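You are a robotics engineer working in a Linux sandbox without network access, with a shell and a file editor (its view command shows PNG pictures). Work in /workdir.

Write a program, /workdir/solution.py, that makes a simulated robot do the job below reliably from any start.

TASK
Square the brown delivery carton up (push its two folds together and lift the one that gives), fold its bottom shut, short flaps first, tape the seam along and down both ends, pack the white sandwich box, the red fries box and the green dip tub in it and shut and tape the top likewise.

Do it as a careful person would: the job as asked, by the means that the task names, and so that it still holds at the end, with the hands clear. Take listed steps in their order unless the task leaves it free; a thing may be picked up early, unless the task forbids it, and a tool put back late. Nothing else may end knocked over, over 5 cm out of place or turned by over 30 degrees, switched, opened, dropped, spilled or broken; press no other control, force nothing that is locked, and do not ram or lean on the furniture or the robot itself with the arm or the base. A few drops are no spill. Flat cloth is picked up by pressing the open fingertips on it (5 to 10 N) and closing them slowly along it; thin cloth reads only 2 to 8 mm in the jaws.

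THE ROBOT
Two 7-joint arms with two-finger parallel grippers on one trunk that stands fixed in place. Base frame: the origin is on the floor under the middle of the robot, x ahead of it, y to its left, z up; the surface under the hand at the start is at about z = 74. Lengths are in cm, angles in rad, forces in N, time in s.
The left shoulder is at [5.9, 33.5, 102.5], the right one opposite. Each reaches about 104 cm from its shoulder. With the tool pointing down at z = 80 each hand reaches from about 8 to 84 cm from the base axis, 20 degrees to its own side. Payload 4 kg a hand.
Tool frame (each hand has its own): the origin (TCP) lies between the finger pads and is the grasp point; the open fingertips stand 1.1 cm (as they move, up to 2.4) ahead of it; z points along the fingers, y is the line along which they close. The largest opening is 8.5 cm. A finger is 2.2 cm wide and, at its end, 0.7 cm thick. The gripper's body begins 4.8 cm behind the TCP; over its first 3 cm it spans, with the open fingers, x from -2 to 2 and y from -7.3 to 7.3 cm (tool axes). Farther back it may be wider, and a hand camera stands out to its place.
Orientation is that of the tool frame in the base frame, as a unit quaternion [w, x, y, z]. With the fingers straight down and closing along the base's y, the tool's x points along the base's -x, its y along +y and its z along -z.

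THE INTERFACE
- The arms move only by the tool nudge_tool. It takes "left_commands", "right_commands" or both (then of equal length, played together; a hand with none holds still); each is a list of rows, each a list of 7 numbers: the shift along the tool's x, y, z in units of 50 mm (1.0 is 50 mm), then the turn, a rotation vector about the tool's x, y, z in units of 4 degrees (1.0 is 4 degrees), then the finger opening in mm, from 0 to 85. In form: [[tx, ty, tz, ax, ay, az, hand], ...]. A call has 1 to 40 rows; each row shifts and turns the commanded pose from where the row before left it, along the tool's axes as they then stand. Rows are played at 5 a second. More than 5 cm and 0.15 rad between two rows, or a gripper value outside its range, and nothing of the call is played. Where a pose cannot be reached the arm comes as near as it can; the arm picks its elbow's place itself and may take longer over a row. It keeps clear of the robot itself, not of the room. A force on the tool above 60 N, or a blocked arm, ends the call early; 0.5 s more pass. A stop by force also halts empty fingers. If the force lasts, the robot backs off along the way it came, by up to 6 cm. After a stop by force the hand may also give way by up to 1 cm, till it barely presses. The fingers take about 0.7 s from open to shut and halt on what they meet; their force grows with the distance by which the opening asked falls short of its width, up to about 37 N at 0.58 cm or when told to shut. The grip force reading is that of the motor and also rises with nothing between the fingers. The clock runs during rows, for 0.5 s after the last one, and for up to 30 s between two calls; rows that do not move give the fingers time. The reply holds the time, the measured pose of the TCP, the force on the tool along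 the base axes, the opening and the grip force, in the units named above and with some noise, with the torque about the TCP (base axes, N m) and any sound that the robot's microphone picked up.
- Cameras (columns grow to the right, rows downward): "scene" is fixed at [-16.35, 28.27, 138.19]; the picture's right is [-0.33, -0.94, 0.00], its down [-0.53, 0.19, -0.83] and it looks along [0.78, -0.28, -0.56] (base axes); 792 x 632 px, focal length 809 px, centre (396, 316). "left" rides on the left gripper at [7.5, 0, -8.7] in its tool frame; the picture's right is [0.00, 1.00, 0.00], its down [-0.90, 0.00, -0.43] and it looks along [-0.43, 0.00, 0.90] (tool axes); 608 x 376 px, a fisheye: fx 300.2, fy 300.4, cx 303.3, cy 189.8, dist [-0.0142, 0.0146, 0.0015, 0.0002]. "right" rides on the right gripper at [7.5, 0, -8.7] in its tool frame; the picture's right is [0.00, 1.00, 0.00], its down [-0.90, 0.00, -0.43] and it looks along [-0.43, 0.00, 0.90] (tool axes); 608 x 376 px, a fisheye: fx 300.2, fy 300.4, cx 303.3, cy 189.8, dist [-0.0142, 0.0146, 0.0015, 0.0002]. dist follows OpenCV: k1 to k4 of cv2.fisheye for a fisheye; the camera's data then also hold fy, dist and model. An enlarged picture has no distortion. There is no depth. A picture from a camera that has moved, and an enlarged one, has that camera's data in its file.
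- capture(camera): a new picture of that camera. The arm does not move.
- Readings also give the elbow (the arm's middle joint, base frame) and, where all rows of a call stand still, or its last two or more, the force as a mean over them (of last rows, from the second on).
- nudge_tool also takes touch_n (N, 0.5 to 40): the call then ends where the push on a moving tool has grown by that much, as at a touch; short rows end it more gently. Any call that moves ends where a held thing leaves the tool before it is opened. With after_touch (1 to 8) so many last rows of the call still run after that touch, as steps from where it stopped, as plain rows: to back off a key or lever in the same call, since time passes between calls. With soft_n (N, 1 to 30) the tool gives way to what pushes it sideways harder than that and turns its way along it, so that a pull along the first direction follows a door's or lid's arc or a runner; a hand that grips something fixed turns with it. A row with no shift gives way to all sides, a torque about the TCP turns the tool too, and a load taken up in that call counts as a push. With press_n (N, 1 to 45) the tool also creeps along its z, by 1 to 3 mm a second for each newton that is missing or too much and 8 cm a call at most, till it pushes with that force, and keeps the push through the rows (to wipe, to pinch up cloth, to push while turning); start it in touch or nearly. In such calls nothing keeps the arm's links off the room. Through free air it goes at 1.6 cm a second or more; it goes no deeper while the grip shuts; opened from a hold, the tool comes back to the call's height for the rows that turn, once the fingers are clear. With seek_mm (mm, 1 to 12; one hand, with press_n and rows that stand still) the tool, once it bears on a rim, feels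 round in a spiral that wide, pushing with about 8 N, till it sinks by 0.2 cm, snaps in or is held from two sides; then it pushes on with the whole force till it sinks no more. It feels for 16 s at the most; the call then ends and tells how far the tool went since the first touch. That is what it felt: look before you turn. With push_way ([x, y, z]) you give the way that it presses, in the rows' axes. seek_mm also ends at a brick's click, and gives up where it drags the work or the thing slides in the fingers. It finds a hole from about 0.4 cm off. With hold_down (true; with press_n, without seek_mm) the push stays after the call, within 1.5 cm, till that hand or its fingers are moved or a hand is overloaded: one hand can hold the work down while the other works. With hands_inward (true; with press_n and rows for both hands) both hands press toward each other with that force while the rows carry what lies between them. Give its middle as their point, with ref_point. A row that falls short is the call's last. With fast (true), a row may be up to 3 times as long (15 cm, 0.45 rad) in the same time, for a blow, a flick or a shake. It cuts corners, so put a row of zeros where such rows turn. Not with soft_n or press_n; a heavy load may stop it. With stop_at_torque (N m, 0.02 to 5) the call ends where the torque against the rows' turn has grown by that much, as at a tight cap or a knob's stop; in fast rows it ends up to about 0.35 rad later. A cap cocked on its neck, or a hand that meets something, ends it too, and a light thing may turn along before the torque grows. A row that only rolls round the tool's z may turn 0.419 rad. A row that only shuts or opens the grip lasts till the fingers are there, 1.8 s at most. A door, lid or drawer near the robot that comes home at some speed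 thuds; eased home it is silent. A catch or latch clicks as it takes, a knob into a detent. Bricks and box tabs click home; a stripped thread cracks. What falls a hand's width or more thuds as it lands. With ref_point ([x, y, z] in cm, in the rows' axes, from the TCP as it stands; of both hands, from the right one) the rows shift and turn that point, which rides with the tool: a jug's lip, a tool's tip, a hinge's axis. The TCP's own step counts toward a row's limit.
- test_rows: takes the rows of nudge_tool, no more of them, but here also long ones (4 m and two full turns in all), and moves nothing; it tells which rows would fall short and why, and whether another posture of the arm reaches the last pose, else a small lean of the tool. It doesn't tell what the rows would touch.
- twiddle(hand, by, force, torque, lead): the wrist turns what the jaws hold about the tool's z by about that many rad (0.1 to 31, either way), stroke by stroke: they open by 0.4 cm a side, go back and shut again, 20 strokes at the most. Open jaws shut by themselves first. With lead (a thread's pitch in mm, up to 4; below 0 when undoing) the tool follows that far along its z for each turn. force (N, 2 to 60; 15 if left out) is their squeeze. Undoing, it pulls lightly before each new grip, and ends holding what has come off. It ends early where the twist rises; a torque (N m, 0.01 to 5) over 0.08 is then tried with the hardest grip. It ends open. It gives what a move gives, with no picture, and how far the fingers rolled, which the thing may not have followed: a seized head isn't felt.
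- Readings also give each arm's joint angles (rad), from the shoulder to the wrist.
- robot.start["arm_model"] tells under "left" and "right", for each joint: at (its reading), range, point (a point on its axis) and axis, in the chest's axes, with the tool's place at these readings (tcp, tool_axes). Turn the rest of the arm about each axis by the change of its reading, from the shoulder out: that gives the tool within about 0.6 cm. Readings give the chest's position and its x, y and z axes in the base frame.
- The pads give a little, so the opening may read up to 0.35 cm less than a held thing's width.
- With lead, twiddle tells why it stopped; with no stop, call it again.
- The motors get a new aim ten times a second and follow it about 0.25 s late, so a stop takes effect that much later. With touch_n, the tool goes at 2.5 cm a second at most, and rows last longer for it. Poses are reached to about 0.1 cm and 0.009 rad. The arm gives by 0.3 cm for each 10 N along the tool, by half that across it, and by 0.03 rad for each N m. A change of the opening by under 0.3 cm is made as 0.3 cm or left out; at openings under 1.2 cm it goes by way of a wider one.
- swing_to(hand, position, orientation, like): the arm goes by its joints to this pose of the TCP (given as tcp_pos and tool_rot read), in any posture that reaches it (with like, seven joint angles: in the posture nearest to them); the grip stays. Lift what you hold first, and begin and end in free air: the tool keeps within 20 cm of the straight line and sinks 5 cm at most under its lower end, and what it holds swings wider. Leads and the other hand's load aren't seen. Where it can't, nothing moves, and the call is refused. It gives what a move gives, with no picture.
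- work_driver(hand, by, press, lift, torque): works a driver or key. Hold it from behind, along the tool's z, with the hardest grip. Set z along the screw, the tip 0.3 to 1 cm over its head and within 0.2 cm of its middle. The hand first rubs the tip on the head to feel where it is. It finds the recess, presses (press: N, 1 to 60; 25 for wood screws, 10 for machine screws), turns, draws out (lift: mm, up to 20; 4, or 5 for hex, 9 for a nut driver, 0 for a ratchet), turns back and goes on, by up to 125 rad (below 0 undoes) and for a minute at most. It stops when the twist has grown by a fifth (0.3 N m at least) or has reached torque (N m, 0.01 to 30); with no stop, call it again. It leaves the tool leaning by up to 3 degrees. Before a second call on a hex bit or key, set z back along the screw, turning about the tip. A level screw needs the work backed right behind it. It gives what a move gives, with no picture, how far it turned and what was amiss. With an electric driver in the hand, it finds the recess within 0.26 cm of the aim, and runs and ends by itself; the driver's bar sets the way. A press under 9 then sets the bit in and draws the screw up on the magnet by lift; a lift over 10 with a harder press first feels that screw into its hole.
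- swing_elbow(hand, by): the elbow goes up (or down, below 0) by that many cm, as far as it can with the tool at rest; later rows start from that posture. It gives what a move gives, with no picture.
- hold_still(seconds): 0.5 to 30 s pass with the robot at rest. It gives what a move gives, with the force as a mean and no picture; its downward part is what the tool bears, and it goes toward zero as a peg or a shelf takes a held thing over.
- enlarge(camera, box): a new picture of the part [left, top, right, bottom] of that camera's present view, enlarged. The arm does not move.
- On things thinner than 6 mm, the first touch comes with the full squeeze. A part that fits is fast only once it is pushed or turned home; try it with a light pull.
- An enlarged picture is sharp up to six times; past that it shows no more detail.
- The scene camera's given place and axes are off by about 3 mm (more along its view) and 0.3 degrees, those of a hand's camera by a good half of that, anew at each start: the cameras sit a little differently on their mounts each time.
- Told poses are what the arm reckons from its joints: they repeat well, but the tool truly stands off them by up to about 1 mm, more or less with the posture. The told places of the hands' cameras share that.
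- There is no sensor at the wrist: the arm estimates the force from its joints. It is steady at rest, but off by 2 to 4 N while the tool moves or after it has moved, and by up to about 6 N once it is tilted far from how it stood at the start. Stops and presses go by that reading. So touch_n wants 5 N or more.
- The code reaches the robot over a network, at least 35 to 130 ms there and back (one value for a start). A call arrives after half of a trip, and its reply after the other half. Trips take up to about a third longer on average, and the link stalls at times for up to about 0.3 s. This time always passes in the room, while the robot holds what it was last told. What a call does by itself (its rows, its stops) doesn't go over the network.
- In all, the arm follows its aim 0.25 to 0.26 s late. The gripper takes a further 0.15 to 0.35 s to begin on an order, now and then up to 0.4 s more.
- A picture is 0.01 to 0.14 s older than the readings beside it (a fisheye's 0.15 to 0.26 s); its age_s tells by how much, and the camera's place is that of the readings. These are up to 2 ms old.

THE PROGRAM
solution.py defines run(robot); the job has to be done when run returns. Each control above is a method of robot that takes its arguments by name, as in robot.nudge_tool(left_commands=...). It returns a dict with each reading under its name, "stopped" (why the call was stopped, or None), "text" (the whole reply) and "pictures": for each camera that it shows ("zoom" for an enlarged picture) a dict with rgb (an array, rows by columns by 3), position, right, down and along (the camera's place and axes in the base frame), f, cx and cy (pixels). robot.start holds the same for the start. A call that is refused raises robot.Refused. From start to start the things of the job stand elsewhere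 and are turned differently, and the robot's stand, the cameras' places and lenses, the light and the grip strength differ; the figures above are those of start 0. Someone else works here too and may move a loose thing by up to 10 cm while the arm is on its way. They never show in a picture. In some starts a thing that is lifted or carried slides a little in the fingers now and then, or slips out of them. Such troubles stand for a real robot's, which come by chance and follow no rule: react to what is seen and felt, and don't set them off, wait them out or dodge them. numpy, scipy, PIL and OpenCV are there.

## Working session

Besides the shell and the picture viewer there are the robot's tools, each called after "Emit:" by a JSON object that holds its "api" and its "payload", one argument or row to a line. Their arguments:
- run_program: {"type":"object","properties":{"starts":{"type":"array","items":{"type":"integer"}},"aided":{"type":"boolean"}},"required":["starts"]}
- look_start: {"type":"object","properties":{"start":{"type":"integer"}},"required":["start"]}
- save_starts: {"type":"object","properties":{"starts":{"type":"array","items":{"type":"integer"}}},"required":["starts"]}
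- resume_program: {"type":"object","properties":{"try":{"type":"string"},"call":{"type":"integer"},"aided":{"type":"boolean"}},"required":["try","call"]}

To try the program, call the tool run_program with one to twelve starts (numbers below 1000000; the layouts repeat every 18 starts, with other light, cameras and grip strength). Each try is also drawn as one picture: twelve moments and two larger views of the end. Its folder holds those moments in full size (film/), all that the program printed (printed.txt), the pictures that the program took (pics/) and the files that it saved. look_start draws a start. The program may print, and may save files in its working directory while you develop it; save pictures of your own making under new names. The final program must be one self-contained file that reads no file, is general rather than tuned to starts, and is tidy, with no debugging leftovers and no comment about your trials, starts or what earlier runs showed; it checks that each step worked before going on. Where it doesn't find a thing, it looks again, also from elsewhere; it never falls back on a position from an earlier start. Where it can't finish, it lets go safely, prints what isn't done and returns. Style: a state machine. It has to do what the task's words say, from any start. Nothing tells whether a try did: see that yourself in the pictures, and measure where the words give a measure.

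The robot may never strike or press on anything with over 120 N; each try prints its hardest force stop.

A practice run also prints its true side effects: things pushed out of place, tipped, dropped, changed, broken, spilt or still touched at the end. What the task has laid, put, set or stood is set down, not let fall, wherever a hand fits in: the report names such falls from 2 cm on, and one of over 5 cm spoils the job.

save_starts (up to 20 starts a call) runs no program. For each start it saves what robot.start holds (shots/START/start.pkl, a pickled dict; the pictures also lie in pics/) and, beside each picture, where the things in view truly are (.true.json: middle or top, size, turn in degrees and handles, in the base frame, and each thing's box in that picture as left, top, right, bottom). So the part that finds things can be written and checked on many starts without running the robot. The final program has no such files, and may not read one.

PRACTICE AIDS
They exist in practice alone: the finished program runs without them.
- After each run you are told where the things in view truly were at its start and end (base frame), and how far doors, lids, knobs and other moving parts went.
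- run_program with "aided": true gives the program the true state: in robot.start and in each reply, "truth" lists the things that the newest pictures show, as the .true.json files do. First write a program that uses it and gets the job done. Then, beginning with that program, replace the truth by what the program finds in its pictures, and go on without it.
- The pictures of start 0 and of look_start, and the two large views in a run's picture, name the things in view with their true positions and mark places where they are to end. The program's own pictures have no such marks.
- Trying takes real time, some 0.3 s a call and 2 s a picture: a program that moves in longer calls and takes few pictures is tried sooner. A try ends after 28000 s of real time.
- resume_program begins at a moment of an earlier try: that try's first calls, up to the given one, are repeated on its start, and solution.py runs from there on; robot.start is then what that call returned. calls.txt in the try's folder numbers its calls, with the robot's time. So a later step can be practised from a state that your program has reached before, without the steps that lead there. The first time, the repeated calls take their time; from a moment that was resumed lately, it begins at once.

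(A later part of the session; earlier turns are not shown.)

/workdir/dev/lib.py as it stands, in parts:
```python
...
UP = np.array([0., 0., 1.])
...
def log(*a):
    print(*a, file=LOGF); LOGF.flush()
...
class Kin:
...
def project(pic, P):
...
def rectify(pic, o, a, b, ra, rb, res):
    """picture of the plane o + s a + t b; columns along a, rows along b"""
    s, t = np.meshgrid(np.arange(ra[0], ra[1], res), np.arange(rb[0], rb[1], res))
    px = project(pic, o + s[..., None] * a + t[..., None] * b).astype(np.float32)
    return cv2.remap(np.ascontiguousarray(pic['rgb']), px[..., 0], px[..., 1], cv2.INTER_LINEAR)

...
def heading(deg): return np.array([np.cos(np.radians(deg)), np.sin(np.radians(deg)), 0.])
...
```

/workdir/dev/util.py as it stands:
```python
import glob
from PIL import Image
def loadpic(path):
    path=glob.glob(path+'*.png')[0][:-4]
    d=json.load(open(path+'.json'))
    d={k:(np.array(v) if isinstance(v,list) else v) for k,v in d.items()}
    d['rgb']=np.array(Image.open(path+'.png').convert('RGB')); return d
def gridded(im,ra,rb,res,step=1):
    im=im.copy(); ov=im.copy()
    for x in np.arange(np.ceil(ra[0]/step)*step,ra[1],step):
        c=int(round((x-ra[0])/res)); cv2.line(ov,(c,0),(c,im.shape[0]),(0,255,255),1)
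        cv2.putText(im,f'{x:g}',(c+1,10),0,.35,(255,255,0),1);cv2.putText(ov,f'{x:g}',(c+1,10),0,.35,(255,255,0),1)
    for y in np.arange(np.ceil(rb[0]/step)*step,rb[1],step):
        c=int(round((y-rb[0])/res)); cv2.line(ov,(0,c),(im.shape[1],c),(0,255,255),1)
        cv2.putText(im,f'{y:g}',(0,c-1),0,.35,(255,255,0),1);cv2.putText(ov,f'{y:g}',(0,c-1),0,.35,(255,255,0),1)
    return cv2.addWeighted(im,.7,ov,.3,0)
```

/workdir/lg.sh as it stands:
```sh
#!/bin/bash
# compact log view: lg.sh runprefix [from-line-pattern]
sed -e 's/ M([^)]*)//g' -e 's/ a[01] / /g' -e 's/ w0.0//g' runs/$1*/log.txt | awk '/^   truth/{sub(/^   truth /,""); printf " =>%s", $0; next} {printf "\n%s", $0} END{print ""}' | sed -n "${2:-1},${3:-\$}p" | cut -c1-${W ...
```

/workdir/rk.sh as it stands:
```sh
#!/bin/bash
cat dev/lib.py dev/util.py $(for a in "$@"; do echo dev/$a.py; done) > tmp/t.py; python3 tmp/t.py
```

```bash
cd /workdir; W=200 ./lg.sh 009_start12 | cut -c1-200; W=200 ./lg.sh 010
```

```text
plan left (np.float64(0.00031263543499464113), np.float64(0.8252536441518803))
[1] swing |l p(-14.2 0.1 20.4) e(-0.0 0.0 -0.0) F(0.9 -2.0 0.7) w8.51
   q [0.211, 0.696, -0.74, 1.511, 0.876, 0.757, -1.229]
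plan right (np.float64(6.209724604468384e-05), np.float64(0.6692973548984142))
[2] swing |r p(31.1 0.1 16.4) e(0.0 0.0 -0.0) F(-1.4 -3.4 1.0) w8.51
   q [-1.119, 0.808, -1.07, 1.737, 0.663, 0.642, -0.091]
[3]  |l p(-14.1 0.1 2.8) e(0.0 -0.0 -0.0) F(-1.2 -1.5 -0.3) |r p(31.0 0.1 3.3) e(-0.1 0.0 0.0) F(-1.3 -2.4 0.4)
[4]  |l p(-13.1 0.2 2.8) e(-0.2 0.1 0.0) F(-3.9 -1.6 1.0) |r p(29.7 0.0 3.4) e(0.3 -0.1 0.1) F(2.9 -2.3 -0.6) => lw=2.0 C=[58.5, -17.3, 74.2] yaw=-90.0 tilt=0
[5]  |l p(-13.7 0.3 2.8) e(-0.7 0.2 -0.0) F(-8.4 -4.2 1.2) |r p(28.7 0.0 8.7) e(0.7 -0.1 0.1) F(8.1 -3.9 1.2) => lw=2.1 C=[58.6, -16.7, 75.7] yaw=-90.0 tilt=7
[6]  |l p(-13.6 0.4 2.7) e(-1.3 0.3 -0.0) a2 F(-15.5 -3.0 2.8) |r p(28.1 0.1 12.7) e(0.9 0.0 0.3) F(10.0 -2.4 3.9) => lw=5.7 C=[58.7, -16.7, 76.6] yaw=-90.0 tilt=12
[7]  |l p(-10.4 0.3 2.9) e(-0.1 0.1 0.1) F(-5.1 -0.8 1.8) |r p(23.6 0.2 18.0) e(0.0 -0.0 0.1) F(1.2 -3.4 1.0) => lw=65.1 C=[58.5, -20.6, 74.2] yaw=-90.0 tilt=0
[8]  |l p(-8.9 0.4 3.0) e(-0.2 0.1 0.2) F(-7.9 -2.6 1.0) |r p(19.0 0.3 19.6) e(0.3 -0.0 0.2) F(5.9 -2.5 2.5) => lw=90.2 C=[58.6, -22.8, 74.2] yaw=-90.0 tilt=0
[9]  |r p(20.4 0.3 18.9) e(-0.0 -0.1 0.1) F(-0.6 -3.9 -0.5)
[10]  |r p(20.5 0.4 16.2) e(0.1 -0.0 0.0) F(0.9 -2.8 1.4) => lw=87.4 C=[58.6, -23.0, 74.2] yaw=-90.0 tilt=0
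[11] 90 |l p(-9.5 0.6 6.0) e(0.0 0.0 0.1) F(0.2 0.5 -1.1) |r p(19.3 0.4 16.3) e(0.0 0.0 0.1) F(1.5 -3.7 1.4) => lw=88.7 C=[58.5, -22.3, 74.2] yaw=-89.0 tilt=0
[12] 100 |l p(-10.3 0.6 5.6) e(-0.0 0.0 0.1) F(-0.3 0.5 -1.2) |r p(16.8 0.3 16.3) e(0.0 -0.0 0.1) F(1.7 -1.1 1.8) => lw=98.6 C=[58.5, -22.4, 74.2] yaw=-89.0 tilt=0
[13] 110 |l p(-11.1 0.7 5.2) e(-0.0 -0.0 0.1) F(-0.6 -0.9 -2.2) |r p(14.4 0.2 15.8) e(0.1 -0.1 0.1) F(2.4 -3.5 1.7) => lw=109.2 C=[58.5, -22.6, 74.3] yaw=-89.0 tilt=0
[14] 120 |l p(-11.7 0.8 4.6) e(-0.0 0.0 0.1) F(-1.8 -0.1 -2.1) |r p(12.0 0.2 14.9) e(0.0 -0.0 0.1) F(0.8 -3.7 0.6) => lw=120.7 C=[58.6, -22.9, 74.4] yaw=-89.0 tilt=0
[15] 130 |l p(-12.5 1.0 4.0) e(-0.2 0.1 0.1) F(-3.5 -0.5 -0.5) |r p(10.1 0.3 13.8) e(0.3 0.1 0.2) F(3.8 -1.6 2.0) => lw=128.5 C=[58.7, -22.6, 74.3] yaw=-89.0 tilt=1
[16] 135 |l p(-12.7 1.0 3.9) e(-0.1 0.0 0.4) F(-4.0 -1.0 2.6) |r p(9.3 0.3 13.1) e(0.5 0.1 0.3) F(6.5 0.2 3.3) => lw=135.0 C=[58.7, -22.8, 74.7] yaw=-89.0 tilt=3
[18] wait |l p(-12.7 1.0 3.9) e(-0.2 0.1 0.4) F(-4.3 -0.7 2.3) |r p(9.2 0.3 13.1) e(0.4 0.1 0.3) F(6.1 -0.2 3.6) => lw=135.0 C=[58.7, -22.7, 74.7] yaw=-89.0 tilt=3
[19] 125 |r p(10.9 0.2 14.3) e(-0.0 -0.0 0.0) F(-3.1 -4.0 0.4) => lw=124.0 C=[58.6, -22.4, 74.2] yaw=-89.0 tilt=0
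[20] 115 |r p(13.1 0.3 15.4) e(-0.0 0.0 0.1) F(-0.9 -1.8 2.5) => lw=113.6 C=[58.6, -22.4, 74.2] yaw=-89.0 tilt=0
[21] 105 |r p(15.5 0.3 16.0) e(-0.0 0.0 0.0) F(0.6 -1.4 1.6) => lw=103.6 C=[58.6, -22.4, 74.2] yaw=-89.0 tilt=0
[22] 95 |r p(18.0 0.4 16.3) e(-0.1 0.0 0.1) F(-1.5 -1.6 3.0) => lw=94.1 C=[58.6, -22.4, 74.2] yaw=-89.0 tilt=0
[23] 85 |r p(20.5 0.4 16.1) e(-0.0 -0.0 0.0) F(-0.8 -3.5 1.2) => lw=94.1 C=[58.6, -22.4, 74.2] yaw=-89.0 tilt=0
[24] 75 |r p(23.0 0.5 15.4) e(-0.0 -0.0 0.0) F(-1.6 -2.2 2.3) => lw=94.1 C=[58.6, -22.4, 74.2] yaw=-89.0 tilt=0
[25] 65 |r p(25.4 0.6 14.4) e(-0.0 0.0 0.1) F(-1.2 -1.3 1.7) => lw=94.1 C=[58.6, -22.4, 74.2] yaw=-89.0 tilt=0
[26] 55 |r p(27.5 0.6 13.0) e(-0.1 0.0 0.1) F(-0.2 -1.5 2.9) => lw=94.1 C=[58.6, -22.4, 74.2] yaw=-89.0 tilt=0
[27] 45 |r p(29.4 0.6 11.3) e(-0.0 -0.0 -0.0) F(0.2 -3.2 2.9) => lw=94.1 C=[58.6, -22.4, 74.2] yaw=-89.0 tilt=0
[28]  |r p(35.4 0.5 11.3) e(-0.0 -0.1 0.0) F(-0.5 -2.4 0.5) => lw=94.1 C=[58.6, -22.4, 74.2] yaw=-89.0 tilt=0
[30] wait |l p(-12.4 0.9 3.7) e(0.1 -0.0 0.2) F(1.6 0.2 2.6) |r p(35.4 0.6 11.4) e(-0.0 -0.0 0.0) F(-0.2 -2.5 0.7) => lw=94.1 C=[58.6, -22.4, 74.2] yaw=-89.0 tilt=0

[2]  |l p(59.4 0.0 82.6) e(-0.1 0.1 -0.2) F(1.4 -1.5 -0.1) |r p(59.1 -53.0 93.3) e(0.0 -0.1 -0.0) F(-3.5 1.6 1.2)
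[3]  |l p(59.5 3.1 94.6) e(0.0 0.2 -0.2) F(-0.3 -1.1 -1.1)
[ 58.6  -21.75  82.85] -89.52844044592383
plan left [0.   0.73]
[4] swing |l p(-15.8 2.1 26.0) e(-0.0 0.1 0.0) F(1.4 -1.5 -0.5)
   q [-0.188, 0.796, -1.166, 1.536, 0.681, 0.667, -0.799]
plan right [0.   0.22]
[5] swing |r p(17.2 -8.2 24.9) e(-0.0 -0.0 -0.0) F(-1.3 -1.3 1.1)
   q [-1.491, 1.541, -1.391, 2.309, 0.358, -0.394, -0.319]
[6]  |l p(-15.7 2.0 9.9) e(0.0 -0.0 -0.1) F(1.0 -1.7 -0.6) |r p(17.3 -8.3 8.9) e(0.0 -0.1 -0.0) F(-3.2 -1.3 1.9) w5.99
[7]  |l p(-12.7 1.3 9.9) e(-0.3 0.3 -0.1) F(-4.7 0.8 -1.1) |r p(14.4 -7.4 8.9) e(0.4 -0.2 0.0) F(1.9 -1.8 3.4) w5.99 => lw=90.2 C=[58.7, -21.8, 74.2] yaw=-90.0 tilt=0
[8]  |l p(-13.6 0.0 18.0) e(-0.3 0.2 -0.2) F(-4.7 -0.6 -2.3) |r p(14.5 -4.0 17.9) e(0.5 -0.1 -0.1) F(3.6 -1.1 -0.2) w5.99 => lw=88.2 C=[53.1, -21.9, 84.5] yaw=-80.0 tilt=45
[10]  |l p(-14.2 -1.2 15.8) e(-0.3 0.1 -0.1) F(-6.2 -1.6 0.1) |r p(14.2 -0.1 16.0) e(0.5 -0.1 -0.1) F(3.5 -2.2 -1.6) w5.99 => lw=87.5 C=[51.2, -22.9, 88.2] yaw=-70.0 tilt=89
[11]  |l p(-14.2 -1.2 15.0) e(-0.3 0.2 0.1) F(-8.6 -1.7 4.7) |r p(14.1 -0.1 15.1) e(0.5 -0.2 0.2) F(3.2 -2.6 2.8) w5.99 => lw=87.9 C=[51.2, -22.9, 87.6] yaw=-70.0 tilt=90
[12]  |l p(-17.3 -1.3 14.8) e(0.1 0.0 -0.0) F(0.8 -0.8 -0.1) |r p(17.2 -0.0 14.9) e(0.1 -0.1 -0.1) F(-3.1 -2.3 0.1) w5.99
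[13]  |l p(-18.4 -1.4 30.7) e(0.0 -0.0 -0.0) F(-1.9 -0.7 -1.7) |r p(18.0 -0.1 29.4) e(-0.2 -0.2 -1.5) F(-1.1 -2.6 1.3) w5.99
   + ['right hand out of reach, approached as far as the arm can: row 6 (row 6: joint 6 at its end (1 is at the shoulder); short by 1.5 cm and 0.0 rad)'] => lw=87.8 C=[51.1, -22.9, 87.6] yaw=-70.0 til
{'name': 'brown delivery carton', 'centre': [51.1, -22.9, 87.6], 'size': [24.0, 10.1, 0.4], 'yaw': -70.0, 'tilt': 90, 'foot_top_z': [82.6, 92.7]}
{'name': 'brown delivery carton inside', 'top': [59.3, -19.9, 92.1], 'size': [22.8, 15.8], 'yaw': -70.0}
{'name': 'brown delivery carton left wall', 'centre': [55.2, -8.8, 87.6], 'moves': 'turns', 'axis': [0.0, 0.0, 1.0], 'pivot': [63.3, -6.3, 87.6], 'now': 87.8, 'shut_open': [90.0, 0.0]}
{'name': 'brown delivery carton left top flap', 'centre': [55.2, -8.8, 78.7], 'handles': [[55.2, -8.8, 75.2]], 'moves': 'turns', 'axis': [-0.95, -0.31, 0.0], 'pivot': [55.2, -8.8, 83.0], 'now': -0.0, 
{'name': 'brown delivery carton left bottom flap', 'centre': [55.2, -8.8, 96.6], 'handles': [[57.8, -8.1, 100.1]], 'moves': 'turns', 'axis': [0.95, 0.31, 0.0], 'pivot': [55.2, -8.8, 92.3], 'now': 1.0,
{'name': 'brown delivery carton right wall', 'centre': [63.6, -31.7, 87.6], 'moves': 'turns', 'axis': [0.0, 0.0, 1.0], 'pivot': [55.4, -34.1, 87.6], 'now': 87.8, 'shut_open': [90.0, 0.0]}
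{'name': 'brown delivery carton front top flap', 'centre': [51.2, -22.9, 78.3], 'handles': [[51.3, -22.9, 74.8]], 'moves': 'turns', 'axis': [0.35, -0.94, 0.0], 'pivot': [51.1, -22.9, 82.6], 'now': 1.0
{'name': 'brown delivery carton front bottom flap', 'centre': [51.1, -22.9, 97.0], 'handles': [[49.8, -19.3, 100.5]], 'moves': 'turns', 'axis': [-0.35, 0.94, 0.0], 'pivot': [51.1, -22.9, 92.7], 'now':
{'name': 'brown delivery carton right top flap', 'centre': [63.6, -31.7, 78.7], 'handles': [[63.6, -31.7, 75.2]], 'moves': 'turns', 'axis': [0.95, 0.31, 0.0], 'pivot': [63.6, -31.7, 83.0], 'now': 0.0,
{'name': 'brown delivery carton right bottom flap', 'centre': [63.6, -31.7, 96.6], 'handles': [[61.0, -32.5, 100.1]], 'moves': 'turns', 'axis': [-0.95, -0.31, 0.0], 'pivot': [63.6, -31.7, 92.3], 'now'
{'name': 'brown delivery carton back wall', 'centre': [67.6, -17.5, 87.6], 'moves': 'turns', 'axis': [0.0, 0.0, 1.0], 'pivot': [71.6, -28.8, 87.6], 'now': 92.2, 'shut_open': [90.0, 0.0]}
{'name': 'brown delivery carton back top flap', 'centre': [67.6, -17.5, 78.3], 'handles': [[67.6, -17.5, 74.8]], 'moves': 'turns', 'axis': [-0.35, 0.94, 0.0], 'pivot': [67.6, -17.5, 82.6], 'now': 0.2,
{'name': 'brown delivery carton back bottom flap', 'centre': [67.6, -17.5, 97.0], 'handles': [[69.0, -21.2, 100.5]], 'moves': 'turns', 'axis': [0.35, -0.94, 0.0], 'pivot': [67.6, -17.5, 92.7], 'now': 
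plan left [0.   0.74]
[15] swing |l p(-16.1 -2.1 30.3) e(-0.0 0.0 -0.0) F(-0.7 -1.9 -0.4)
   q [-0.096, 0.567, -1.143, 1.7, 0.984, 0.637, -0.126]
plan right [0.   0.53]
[16] swing |r p(16.3 -0.9 30.3) e(0.1 0.0 0.0) F(-1.3 -1.9 1.8) w5.99
   q [-0.754, 0.997, -1.148, 0.915, 0.192, 1.517, 1.976]
[17]  |l p(-16.1 -2.2 25.3) e(-0.0 -0.0 0.0) F(-0.3 -1.3 -0.3) |r p(16.2 -0.9 25.3) e(-0.0 -0.0 0.0) F(-1.2 -1.2 0.6) => lw=87.8 C=[51.1, -22.9, 87.6] yaw=-70.0 tilt=90
[18]  |l p(-9.9 -0.8 24.7) e(-0.1 0.0 0.1) F(-4.6 -1.5 1.4) |r p(10.0 -0.2 24.7) e(0.1 -0.0 0.1) F(2.4 -2.4 3.2) => lw=88.1 lbf=42.6 rbf=43.5 C=[51.8, -22.7, 87.6] yaw=-71.0 tilt=90
[19]  |l p(-5.5 -1.0 21.5) e(0.1 0.0 0.4) F(-1.5 -1.5 3.3) |r p(5.6 -0.7 21.3) e(-0.1 -0.0 0.2) F(-0.9 -4.7 4.8) => lw=88.0 lbf=85.8 ftf=1.9 fbf=-2.0 rbf=87.5 C=[51.7, -22.8, 87.6] yaw=-71.0 tilt=90
[21]  |l p(-11.2 -0.9 25.5) e(0.1 -0.0 0.1) F(0.1 -0.6 -2.4) |r p(11.3 -0.1 25.4) e(-0.1 -0.0 -0.0) F(-0.7 -0.8 2.8) => lw=87.7 lbf=43.7 ftf=1.9 rbf=44.7 C=[51.6, -22.8, 87.6] yaw=-70.0 tilt=90
[22]  |l p(-6.5 -0.0 18.4) e(-0.3 1.0 1.5) a6 F(-31.9 -14.7 -4.6) |r p(8.2 -0.2 17.8) e(1.9 0.4 0.9) a7 F(30.0 8.2 6.6) => lw=89.3 lbf=118.9 rbf=131.4 Ktf=1.7 C=[52.2, -22.9, 87.6] yaw=-72.0 tilt=90
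[24]  |l p(-8.5 -0.9 23.5) e(0.1 -0.0 0.0) F(-1.2 0.3 -0.8) |r p(8.6 -0.3 23.4) e(-0.1 -0.0 0.0) F(-2.3 -4.6 1.1) => lw=88.1 lbf=64.5 ftf=1.9 rbf=70.0 C=[51.6, -23.0, 87.6] yaw=-71.0 tilt=90
```

```bash
cd /workdir; cat > dev/k8.py <<'EOF'
import pickle
L=json.load(open('dev/layouts.json'))
ims=[]
for s in range(18):
    st=pickle.load(open(f'shots/{s}/start.pkl','rb')); pic=st['pictures']['scene']
    pic={k:(np.array(v) if isinstance(v,list) else v) for k,v in pic.items()}
    res=.4
    im=rectify(pic,np.array([0,0,74.]),np.array([0,-1.,0]),np.array([-1.,0,0]),(-45,80),(-120,-20),res).copy()
    px=lambda p:(int((-p[1]+45)/res),int((-p[0]+120)/res))
    for x in range(20,121,20): cv2.line(im,px((x,45)),px((x,-80)),(0,255,255),1); cv2.putText(im,str(x),px((x,45)),0,.35,(255,255,0))
    for y in range(-80,45,20): cv2.line(im,px((20,y)),px((120,y)),(0,255,255),1); cv2.putText(im,str(y),px((21,y)),0,.35,(255,255,0))
    cv2.putText(im,str(s),(280,20),0,.7,(255,0,255),2)
    ims.append(im)
    l=L[str(s)]
    f=lambda k:(l[k]['centre'][:2],l[k]['yaw']) if k in l else None
    print(s,f('brown delivery carton'),'gun',f('red tape gun'),'board',f('black order board'),'S',f('white sandwich box'),'T',f('green dip tub'),'cam',np.round(pic['position']))
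W=np.vstack([np.hstack(ims[i:i+6]) for i in (0,6,12)])
Image.fromarray(W).save('tmp/m.png')
EOF
./rk.sh k8
```

```text
0 ([59.9, -4.4], -61.0) gun None board ([48.9, 28.8], -161.0) S ([51.8, 20.3], -159.0) T ([45.8, 37.7], -161.0) cam [-16.  28. 138.]
1 ([62.9, -20.1], -99.0) gun None board None S ([80.8, 1.9], 180.0) T ([81.6, 20.3], 178.0) cam [ 33. -93. 184.]
2 ([62.6, -1.9], -48.0) gun None board ([51.8, 29.1], -76.0) S ([60.5, 31.4], -74.0) T ([42.6, 26.7], -76.0) cam [  1.  25. 158.]
3 ([60.7, 1.3], -44.0) gun None board ([39.7, 24.7], -132.0) S ([46.4, 18.7], -130.0) T ([32.7, 31.1], -132.0) cam [ 78. -48. 157.]
4 ([60.8, -13.4], -45.0) gun None board ([45.9, 7.6], -60.0) S ([53.7, 12.1], -58.0) T ([37.7, 2.8], -60.0) cam [ 83. -93. 178.]
5 ([60.3, -16.5], -33.0) gun None board ([39.4, 10.9], -114.0) S ([47.6, 7.3], -112.0) T ([30.7, 14.7], -114.0) cam [106. -63. 145.]
6 ([63.8, -10.7], -53.0) gun None board ([52.1, 13.4], -53.0) S ([59.2, 18.8], -51.0) T ([44.5, 7.6], -53.0) cam [ 75. -74. 152.]
7 ([60.8, -15.5], -100.0) gun None board None S ([87.9, 13.3], -89.0) T ([69.4, 13.7], -91.0) cam [ 40. -83. 146.]
8 ([60.6, -10.1], -53.0) gun None board ([46.5, 18.9], -137.0) S ([52.6, 12.3], -135.0) T ([40.0, 25.8], -137.0) cam [ 92. -78. 140.]
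9 ([67.9, -21.5], -101.0) gun None board None S ([75.4, 18.4], 15.0) T ([79.6, 0.4], 13.0) cam [ 38.  60. 178.]
10 ([61.5, -12.9], -55.0) gun None board ([49.4, 22.0], -105.0) S ([58.1, 19.7], -103.0) T ([40.2, 24.4], -105.0) cam [  61. -110.  219.]
11 ([64.5, -12.7], -57.0) gun None board ([54.2, 20.6], 109.0) S ([45.7, 17.7], 111.0) T ([63.2, 23.7], 109.0) cam [ 99. -60. 152.]
12 ([58.5, -17.5], -90.0) gun None board ([70.3, 13.6], 68.0) S ([61.9, 16.9], 70.0) T ([79.1, 10.1], 68.0) cam [ 48. -83. 143.]
13 ([60.8, -13.4], -45.0) gun None board ([44.9, 8.8], -45.0) S ([51.3, 15.2], -43.0) T ([38.2, 2.1], -45.0) cam [ 91. -61. 155.]
14 ([63.5, -22.5], -90.0) gun ([67.5, -64.0], 0.0) board ([79.0, 13.5], 0.0) S ([79.0, 22.5], 2.0) T ([79.0, 4.0], 0.0) cam [ -9.  78. 213.]
15 ([68.5, -17.5], -90.0) gun None board ([75.7, 12.2], -124.0) S ([83.1, 7.1], -122.0) T ([67.9, 17.6], -124.0) cam [ 38. -74. 147.]
16 ([60.8, -13.4], -45.0) gun None board ([38.4, 7.3], -139.0) S ([44.3, 0.5], -137.0) T ([32.2, 14.4], -139.0) cam [ -3.  15. 155.]
17 ([61.0, -14.7], -46.0) gun None board ([44.4, 14.8], 40.0) S ([38.7, 21.7], 42.0) T ([50.5, 7.5], 40.0) cam [ 95. -65. 147.]
```

View /workdir/tmp/m.png

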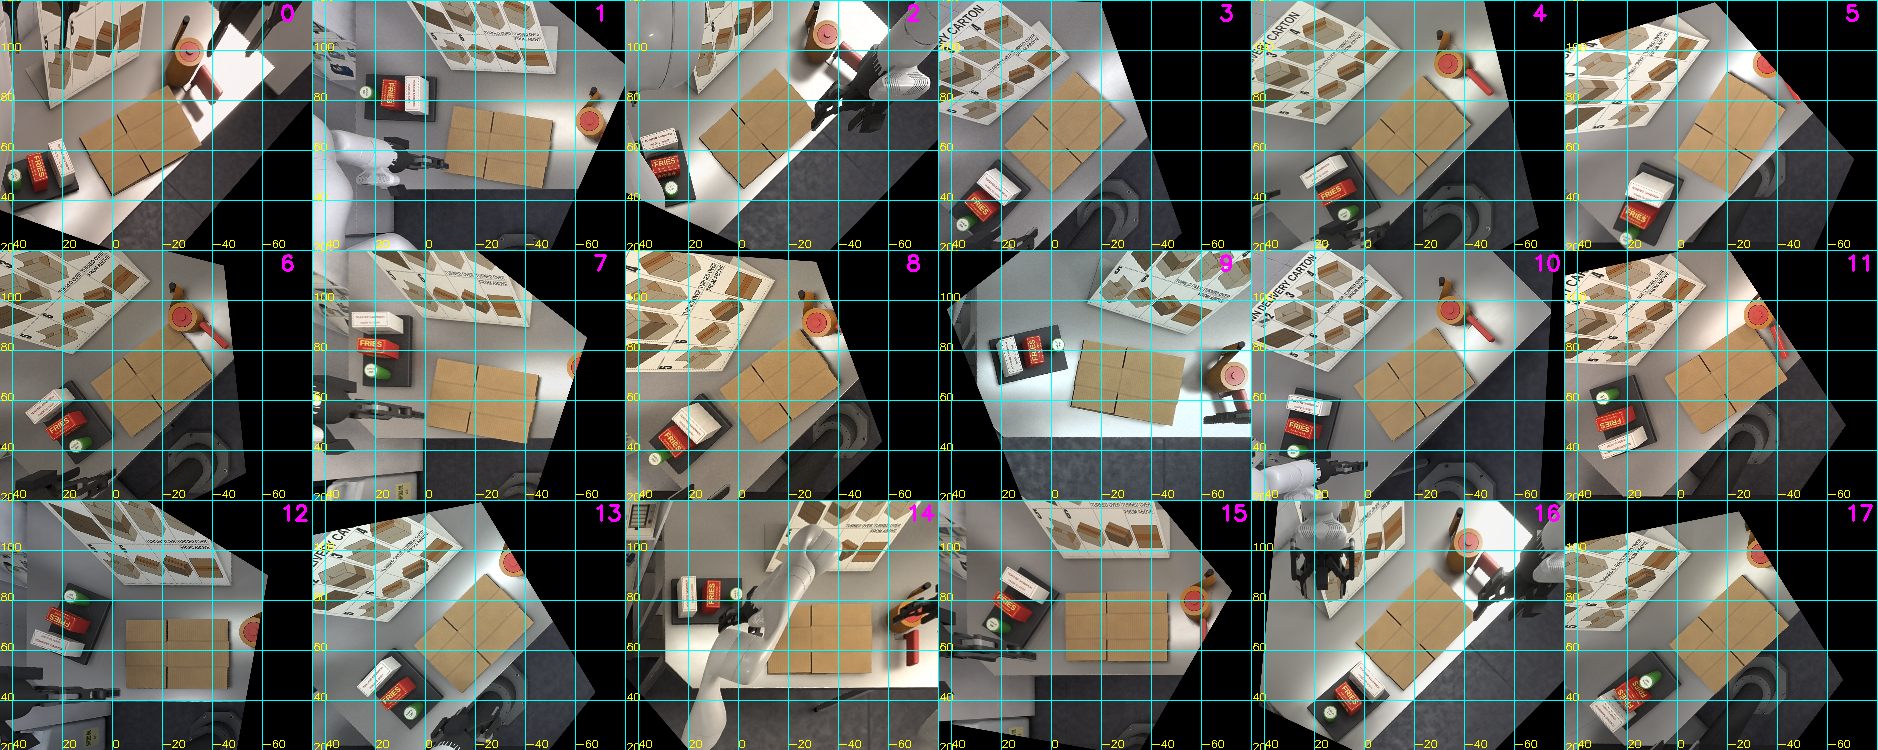

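```bash
cd /workdir
cat > dev/k9.py <<'EOF'
import pickle
st=pickle.load(open('shots/0/start.pkl','rb'))
for h in ('left','right'):
    k=Kin(st,h); print(h,k.pt.round(1).tolist(),k.ax[0].round(2))
print(st.keys())
for s in range(18):
    st=pickle.load(open(f'shots/{s}/start.pkl','rb'))
    print(s,st['left_tcp_pos'],st['right_tcp_pos'],np.round(st['left_tool_rot'],1),np.round(st['right_tool_rot'],1),st['left_joint angles'][4::2],st['right_joint angles'][4::2],st['chest position'])
EOF
./rk.sh k9; ls runs/021_start12/film; python3 -c "
from PIL import Image
im=Image.open('runs/021_start12/film.png'); print(im.size); im.resize((im.width*2//3,im.height*2//3)).save('tmp/m.png')"
```

```text
left [[6.0, 33.0, 89.6], [5.9, 33.5, 102.5], [11.4, 35.6, 122.7], [16.9, 36.5, 143.0], [36.4, 30.8, 138.5], [46.4, 28.2, 136.2], [46.5, 28.1, 119.5]] [ 0.  0. -1.]
right [[6.0, -33.0, 89.6], [6.0, -33.5, 102.5], [16.7, -34.8, 120.6], [27.1, -34.8, 138.8], [43.4, -22.4, 135.0], [51.8, -16.3, 132.9], [51.8, -16.3, 116.2]] [0. 0. 1.]
dict_keys(['stopped', 'text', 'time_s', 'left_tcp_pos', 'left_tool_rot', 'left_ft_force', 'left_moment', 'left_width', 'left_finger_force', 'left_joint angles', 'left_elbow', 'right_tcp_pos', 'right_tool_rot', 'right_ft_force', 'right_moment', 'right_width', 'right_finger_force', 'right_joint angles', 'right_elbow', 'chest position', 'chest axes', 'pictures', 'arm_model'])
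0 [46.46, 28.16, 105.25] [51.85, -16.29, 101.98] [0. 0. 1. 0.] [0. 0. 1. 0.] [0.138, 2.889] [0.335, 2.519] [0.0, -0.0, 102.49]
1 [51.81, 16.47, 101.97] [48.37, -24.73, 103.19] [0. 0. 1. 0.] [0. 0. 1. 0.] [0.342, 2.515] [0.543, 2.442] [0.01, -0.0, 102.47]
2 [54.41, 41.19, 101.59] [43.83, -13.93, 106.59] [0. 0. 1. 0.] [0. 0. 1. 0.] [-0.314, -2.702] [0.227, 2.459] [-0.03, -0.0, 102.47]
3 [50.18, 37.59, 103.92] [45.29, -7.88, 104.51] [0. 0. 1. 0.] [0. 0. 1. 0.] [-0.332, -2.71] [0.129, 2.463] [0.01, -0.01, 102.48]
4 [53.43, 9.74, 98.25] [46.37, -28.39, 104.02] [0. 0. 1. 0.] [0. 0. 1. 0.] [0.389, 2.4] [0.639, 2.389] [-0.0, -0.01, 102.49]
5 [44.04, 13.19, 106.55] [49.63, -29.32, 102.28] [0. 0. 1. 0.] [0. 0. 1. 0.] [0.218, 2.459] [0.522, 2.576] [-0.01, 0.01, 102.47]
6 [51.56, 17.09, 101.2] [48.6, -24.35, 103.86] [0. 0. 1. 0.] [0. 0. 1. 0.] [0.284, 2.569] [0.494, 2.484] [-0.01, 0.0, 102.46]
7 [51.14, 18.39, 99.08] [48.59, -24.42, 100.31] [0. 0. 1. 0.] [0. 0. 1. 0.] [0.386, 2.499] [0.445, 2.527] [-0.01, -0.01, 102.48]
8 [48.07, 25.38, 104.22] [49.72, -21.86, 99.49] [0. 0. 1. 0.] [0. 0. 1. 0.] [0.349, 2.634] [0.379, 2.552] [-0.01, 0.01, 102.47]
9 [44.62, 60.57, 103.03] [47.04, -27.26, 108.31] [0. 0. 1. 0.] [0. 0. 1. 0.] [-0.159, -2.379] [0.517, 2.505] [0.01, -0.0, 102.48]
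10 [43.55, 14.74, 107.56] [40.78, -21.39, 108.78] [0. 0. 1. 0.] [0. 0. 1. 0.] [0.206, 2.492] [0.267, 2.532] [0.01, -0.01, 102.49]
11 [51.32, 17.88, 103.64] [49.36, -22.77, 105.36] [ 0.  0.  1. -0.] [0. 0. 1. 0.] [0.34, 2.538] [0.461, 2.496] [0.02, -0.02, 102.49]
12 [49.99, 21.29, 101.01] [45.44, -29.84, 102.62] [0. 0. 1. 0.] [0. 0. 1. 0.] [0.372, 2.552] [0.689, 2.354] [0.01, 0.02, 102.48]
13 [51.98, 15.86, 103.04] [52.83, -33.89, 99.57] [0. 0. 1. 0.] [ 0. -0.  1.  0.] [0.356, 2.499] [-0.55, -2.616] [0.01, -0.02, 102.48]
14 [51.08, 18.65, 105.04] [55.17, -38.43, 102.26] [ 0. -0.  1.  0.] [0. 0. 1. 0.] [0.374, 2.522] [-0.431, -2.667] [-0.02, -0.01, 102.48]
15 [51.79, 16.51, 100.47] [48.42, -24.73, 107.79] [0. 0. 1. 0.] [0. 0. 1. 0.] [0.29, 2.557] [0.489, 2.499] [-0.01, 0.01, 102.48]
16 [51.78, 16.41, 103.22] [46.64, -27.94, 102.45] [-0.  0.  1.  0.] [0. 0. 1. 0.] [0.339, 2.52] [0.689, 2.337] [0.02, -0.0, 102.48]
17 [53.14, 11.41, 100.79] [48.63, -24.35, 101.48] [0. 0. 1. 0.] [ 0.  0.  1. -0.] [0.279, 2.503] [0.543, 2.436] [-0.01, -0.01, 102.5]
00_290s.png
01_305s.png
02_305s.png
03_306s.png
04_306s.png
05_310s.png
06_310s.png
07_330s.png
08_330s.png
09_345s.png
10_345s.png
11_345s.png
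(1280, 1000)
```

View /workdir/tmp/m.png

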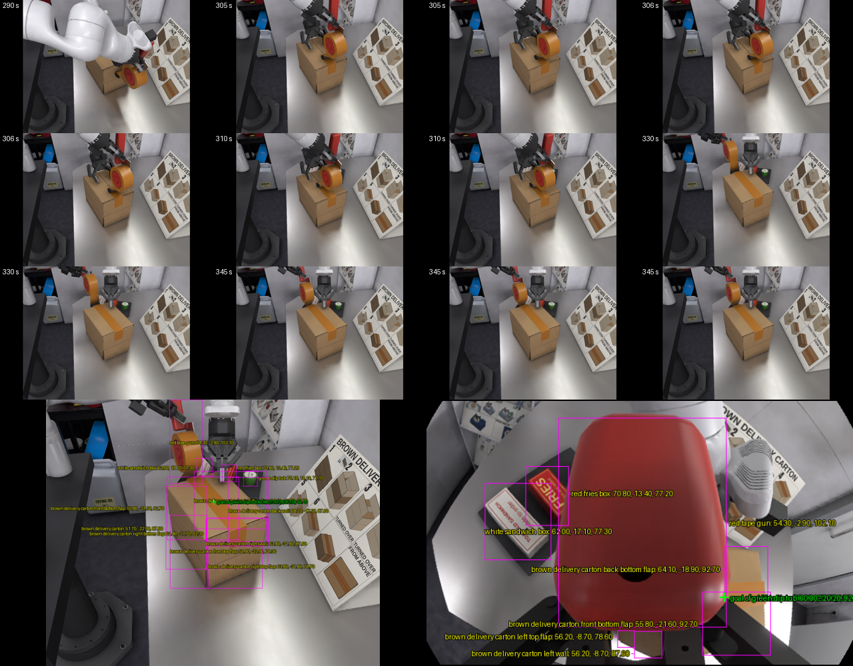

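```bash
cd /workdir; cat > dev/k10.py <<'EOF'
import pickle
L=json.load(open('dev/layouts.json'))
def sample(pic,img,P):
    px=project(pic,P).astype(np.float32)
    return cv2.remap(img,px[...,0],px[...,1],cv2.INTER_LINEAR,borderValue=np.nan)
def edge(pics,O,yaw):
    best=(-1,)
    logs=[np.log(cv2.GaussianBlur(p['rgb'].astype(np.float32).max(2),(0,0),1)+8) for p in pics]
    s=np.arange(-40,40,1.); t=np.arange(-32,-9,.25)
    for a in np.arange(yaw-24,yaw+24.1,1):
        u=heading(a); v=np.cross(UP,u); P=O+s[None,:,None]*u+t[:,None,None]*v
        sc=[]
        for p,g in zip(pics,logs):
            im=sample(p,g,P); d=np.clip(im[6:]-im[:-6],-.4,.6)
            sc.append(np.nansum(d,1)/80)
        tot=np.convolve(sum(sc),np.ones(5)/5,'same'); k=tot.argmax()
        if tot[k]>best[0]: best=(tot[k],a,t[k+3],[ (t[np.convolve(x,np.ones(5)/5,'same').argmax()+3],round(float(x.max()),2)) for x in sc])
    return best
out={}
for s in range(18):
    st=pickle.load(open(f'shots/{s}/start.pkl','rb'))
    pics=[{k:(np.array(v) if isinstance(v,list) else v) for k,v in p.items()} for p in st['pictures'].values()]
    c=L[str(s)]['brown delivery carton']; O=np.array([*c['centre'][:2],74.])
    e=edge(pics,O,c['yaw']); n=heading(e[1]+90); print(s,c['yaw'],round(float(e[0]),2),e[1],e[2],round(O@n+e[2],1),[(float(a),b) for a,b in e[3]])
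    out[s]=[float(e[1]),float(O@n+e[2])]
json.dump(out,open('dev/edges.json','w'))
print(list(st['pictures']), L['1'].keys())
EOF
./rk.sh k10
```

```text
0 -61.0 1.28 -45.0 -19.5 19.7 [(-19.5, 0.54), (-19.75, 0.37), (-20.0, 0.46)]
1 -99.0 1.49 -90.0 -18.5 44.4 [(-18.5, 0.53), (-18.25, 0.57), (-18.5, 0.44)]
2 -48.0 1.01 -45.0 -18.25 24.7 [(-18.0, 0.5), (-18.25, 0.43), (-18.75, 0.15)]
3 -44.0 1.13 -45.0 -24.25 19.6 [(-24.5, 0.51), (-24.25, 0.43), (-24.0, 0.26)]
4 -45.0 1.28 -45.0 -19.25 14.3 [(-19.5, 0.56), (-19.25, 0.36), (-19.25, 0.41)]
5 -33.0 1.45 -45.0 -16.5 14.5 [(-16.5, 0.58), (-16.25, 0.38), (-16.5, 0.52)]
6 -53.0 1.27 -45.0 -18.0 19.5 [(-17.75, 0.52), (-17.75, 0.38), (-18.25, 0.47)]
7 -100.0 1.16 -90.0 -16.25 44.6 [(-16.0, 0.41), (-16.5, 0.42), (-16.25, 0.39)]
8 -53.0 1.36 -45.0 -21.0 14.7 [(-21.0, 0.54), (-21.25, 0.4), (-21.0, 0.48)]
9 -101.0 1.07 -90.0 -23.0 44.9 [(-22.75, 0.6), (-23.5, 0.58), (-23.5, 0.13)]
10 -55.0 1.51 -45.0 -20.0 14.4 [(-20.0, 0.6), (-20.25, 0.45), (-19.75, 0.52)]
11 -57.0 1.21 -45.0 -17.0 19.6 [(-17.0, 0.51), (-17.0, 0.41), (-17.5, 0.42)]
12 -90.0 1.31 -90.0 -19.0 39.5 [(-18.75, 0.42), (-19.0, 0.54), (-19.0, 0.4)]
13 -45.0 1.13 -45.0 -18.75 14.8 [(-18.75, 0.42), (-18.75, 0.31), (-18.75, 0.45)]
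14 -90.0 1.43 -90.0 -18.75 44.8 [(-18.5, 0.53), (-19.0, 0.52), (-19.0, 0.44)]
15 -90.0 1.37 -90.0 -18.75 49.8 [(-18.5, 0.51), (-18.75, 0.58), (-19.25, 0.46)]
16 -45.0 1.38 -45.0 -19.0 14.5 [(-18.75, 0.6), (-19.0, 0.37), (-19.0, 0.45)]
17 -46.0 1.13 -46.0 -13.75 19.9 [(-13.75, 0.56), (-13.75, 0.39), (-14.5, 0.35)]
['scene', 'right', 'left'] dict_keys(['brown delivery carton', 'white sandwich box', 'brown delivery carton inside', 'red fries box', 'green dip tub'])
```

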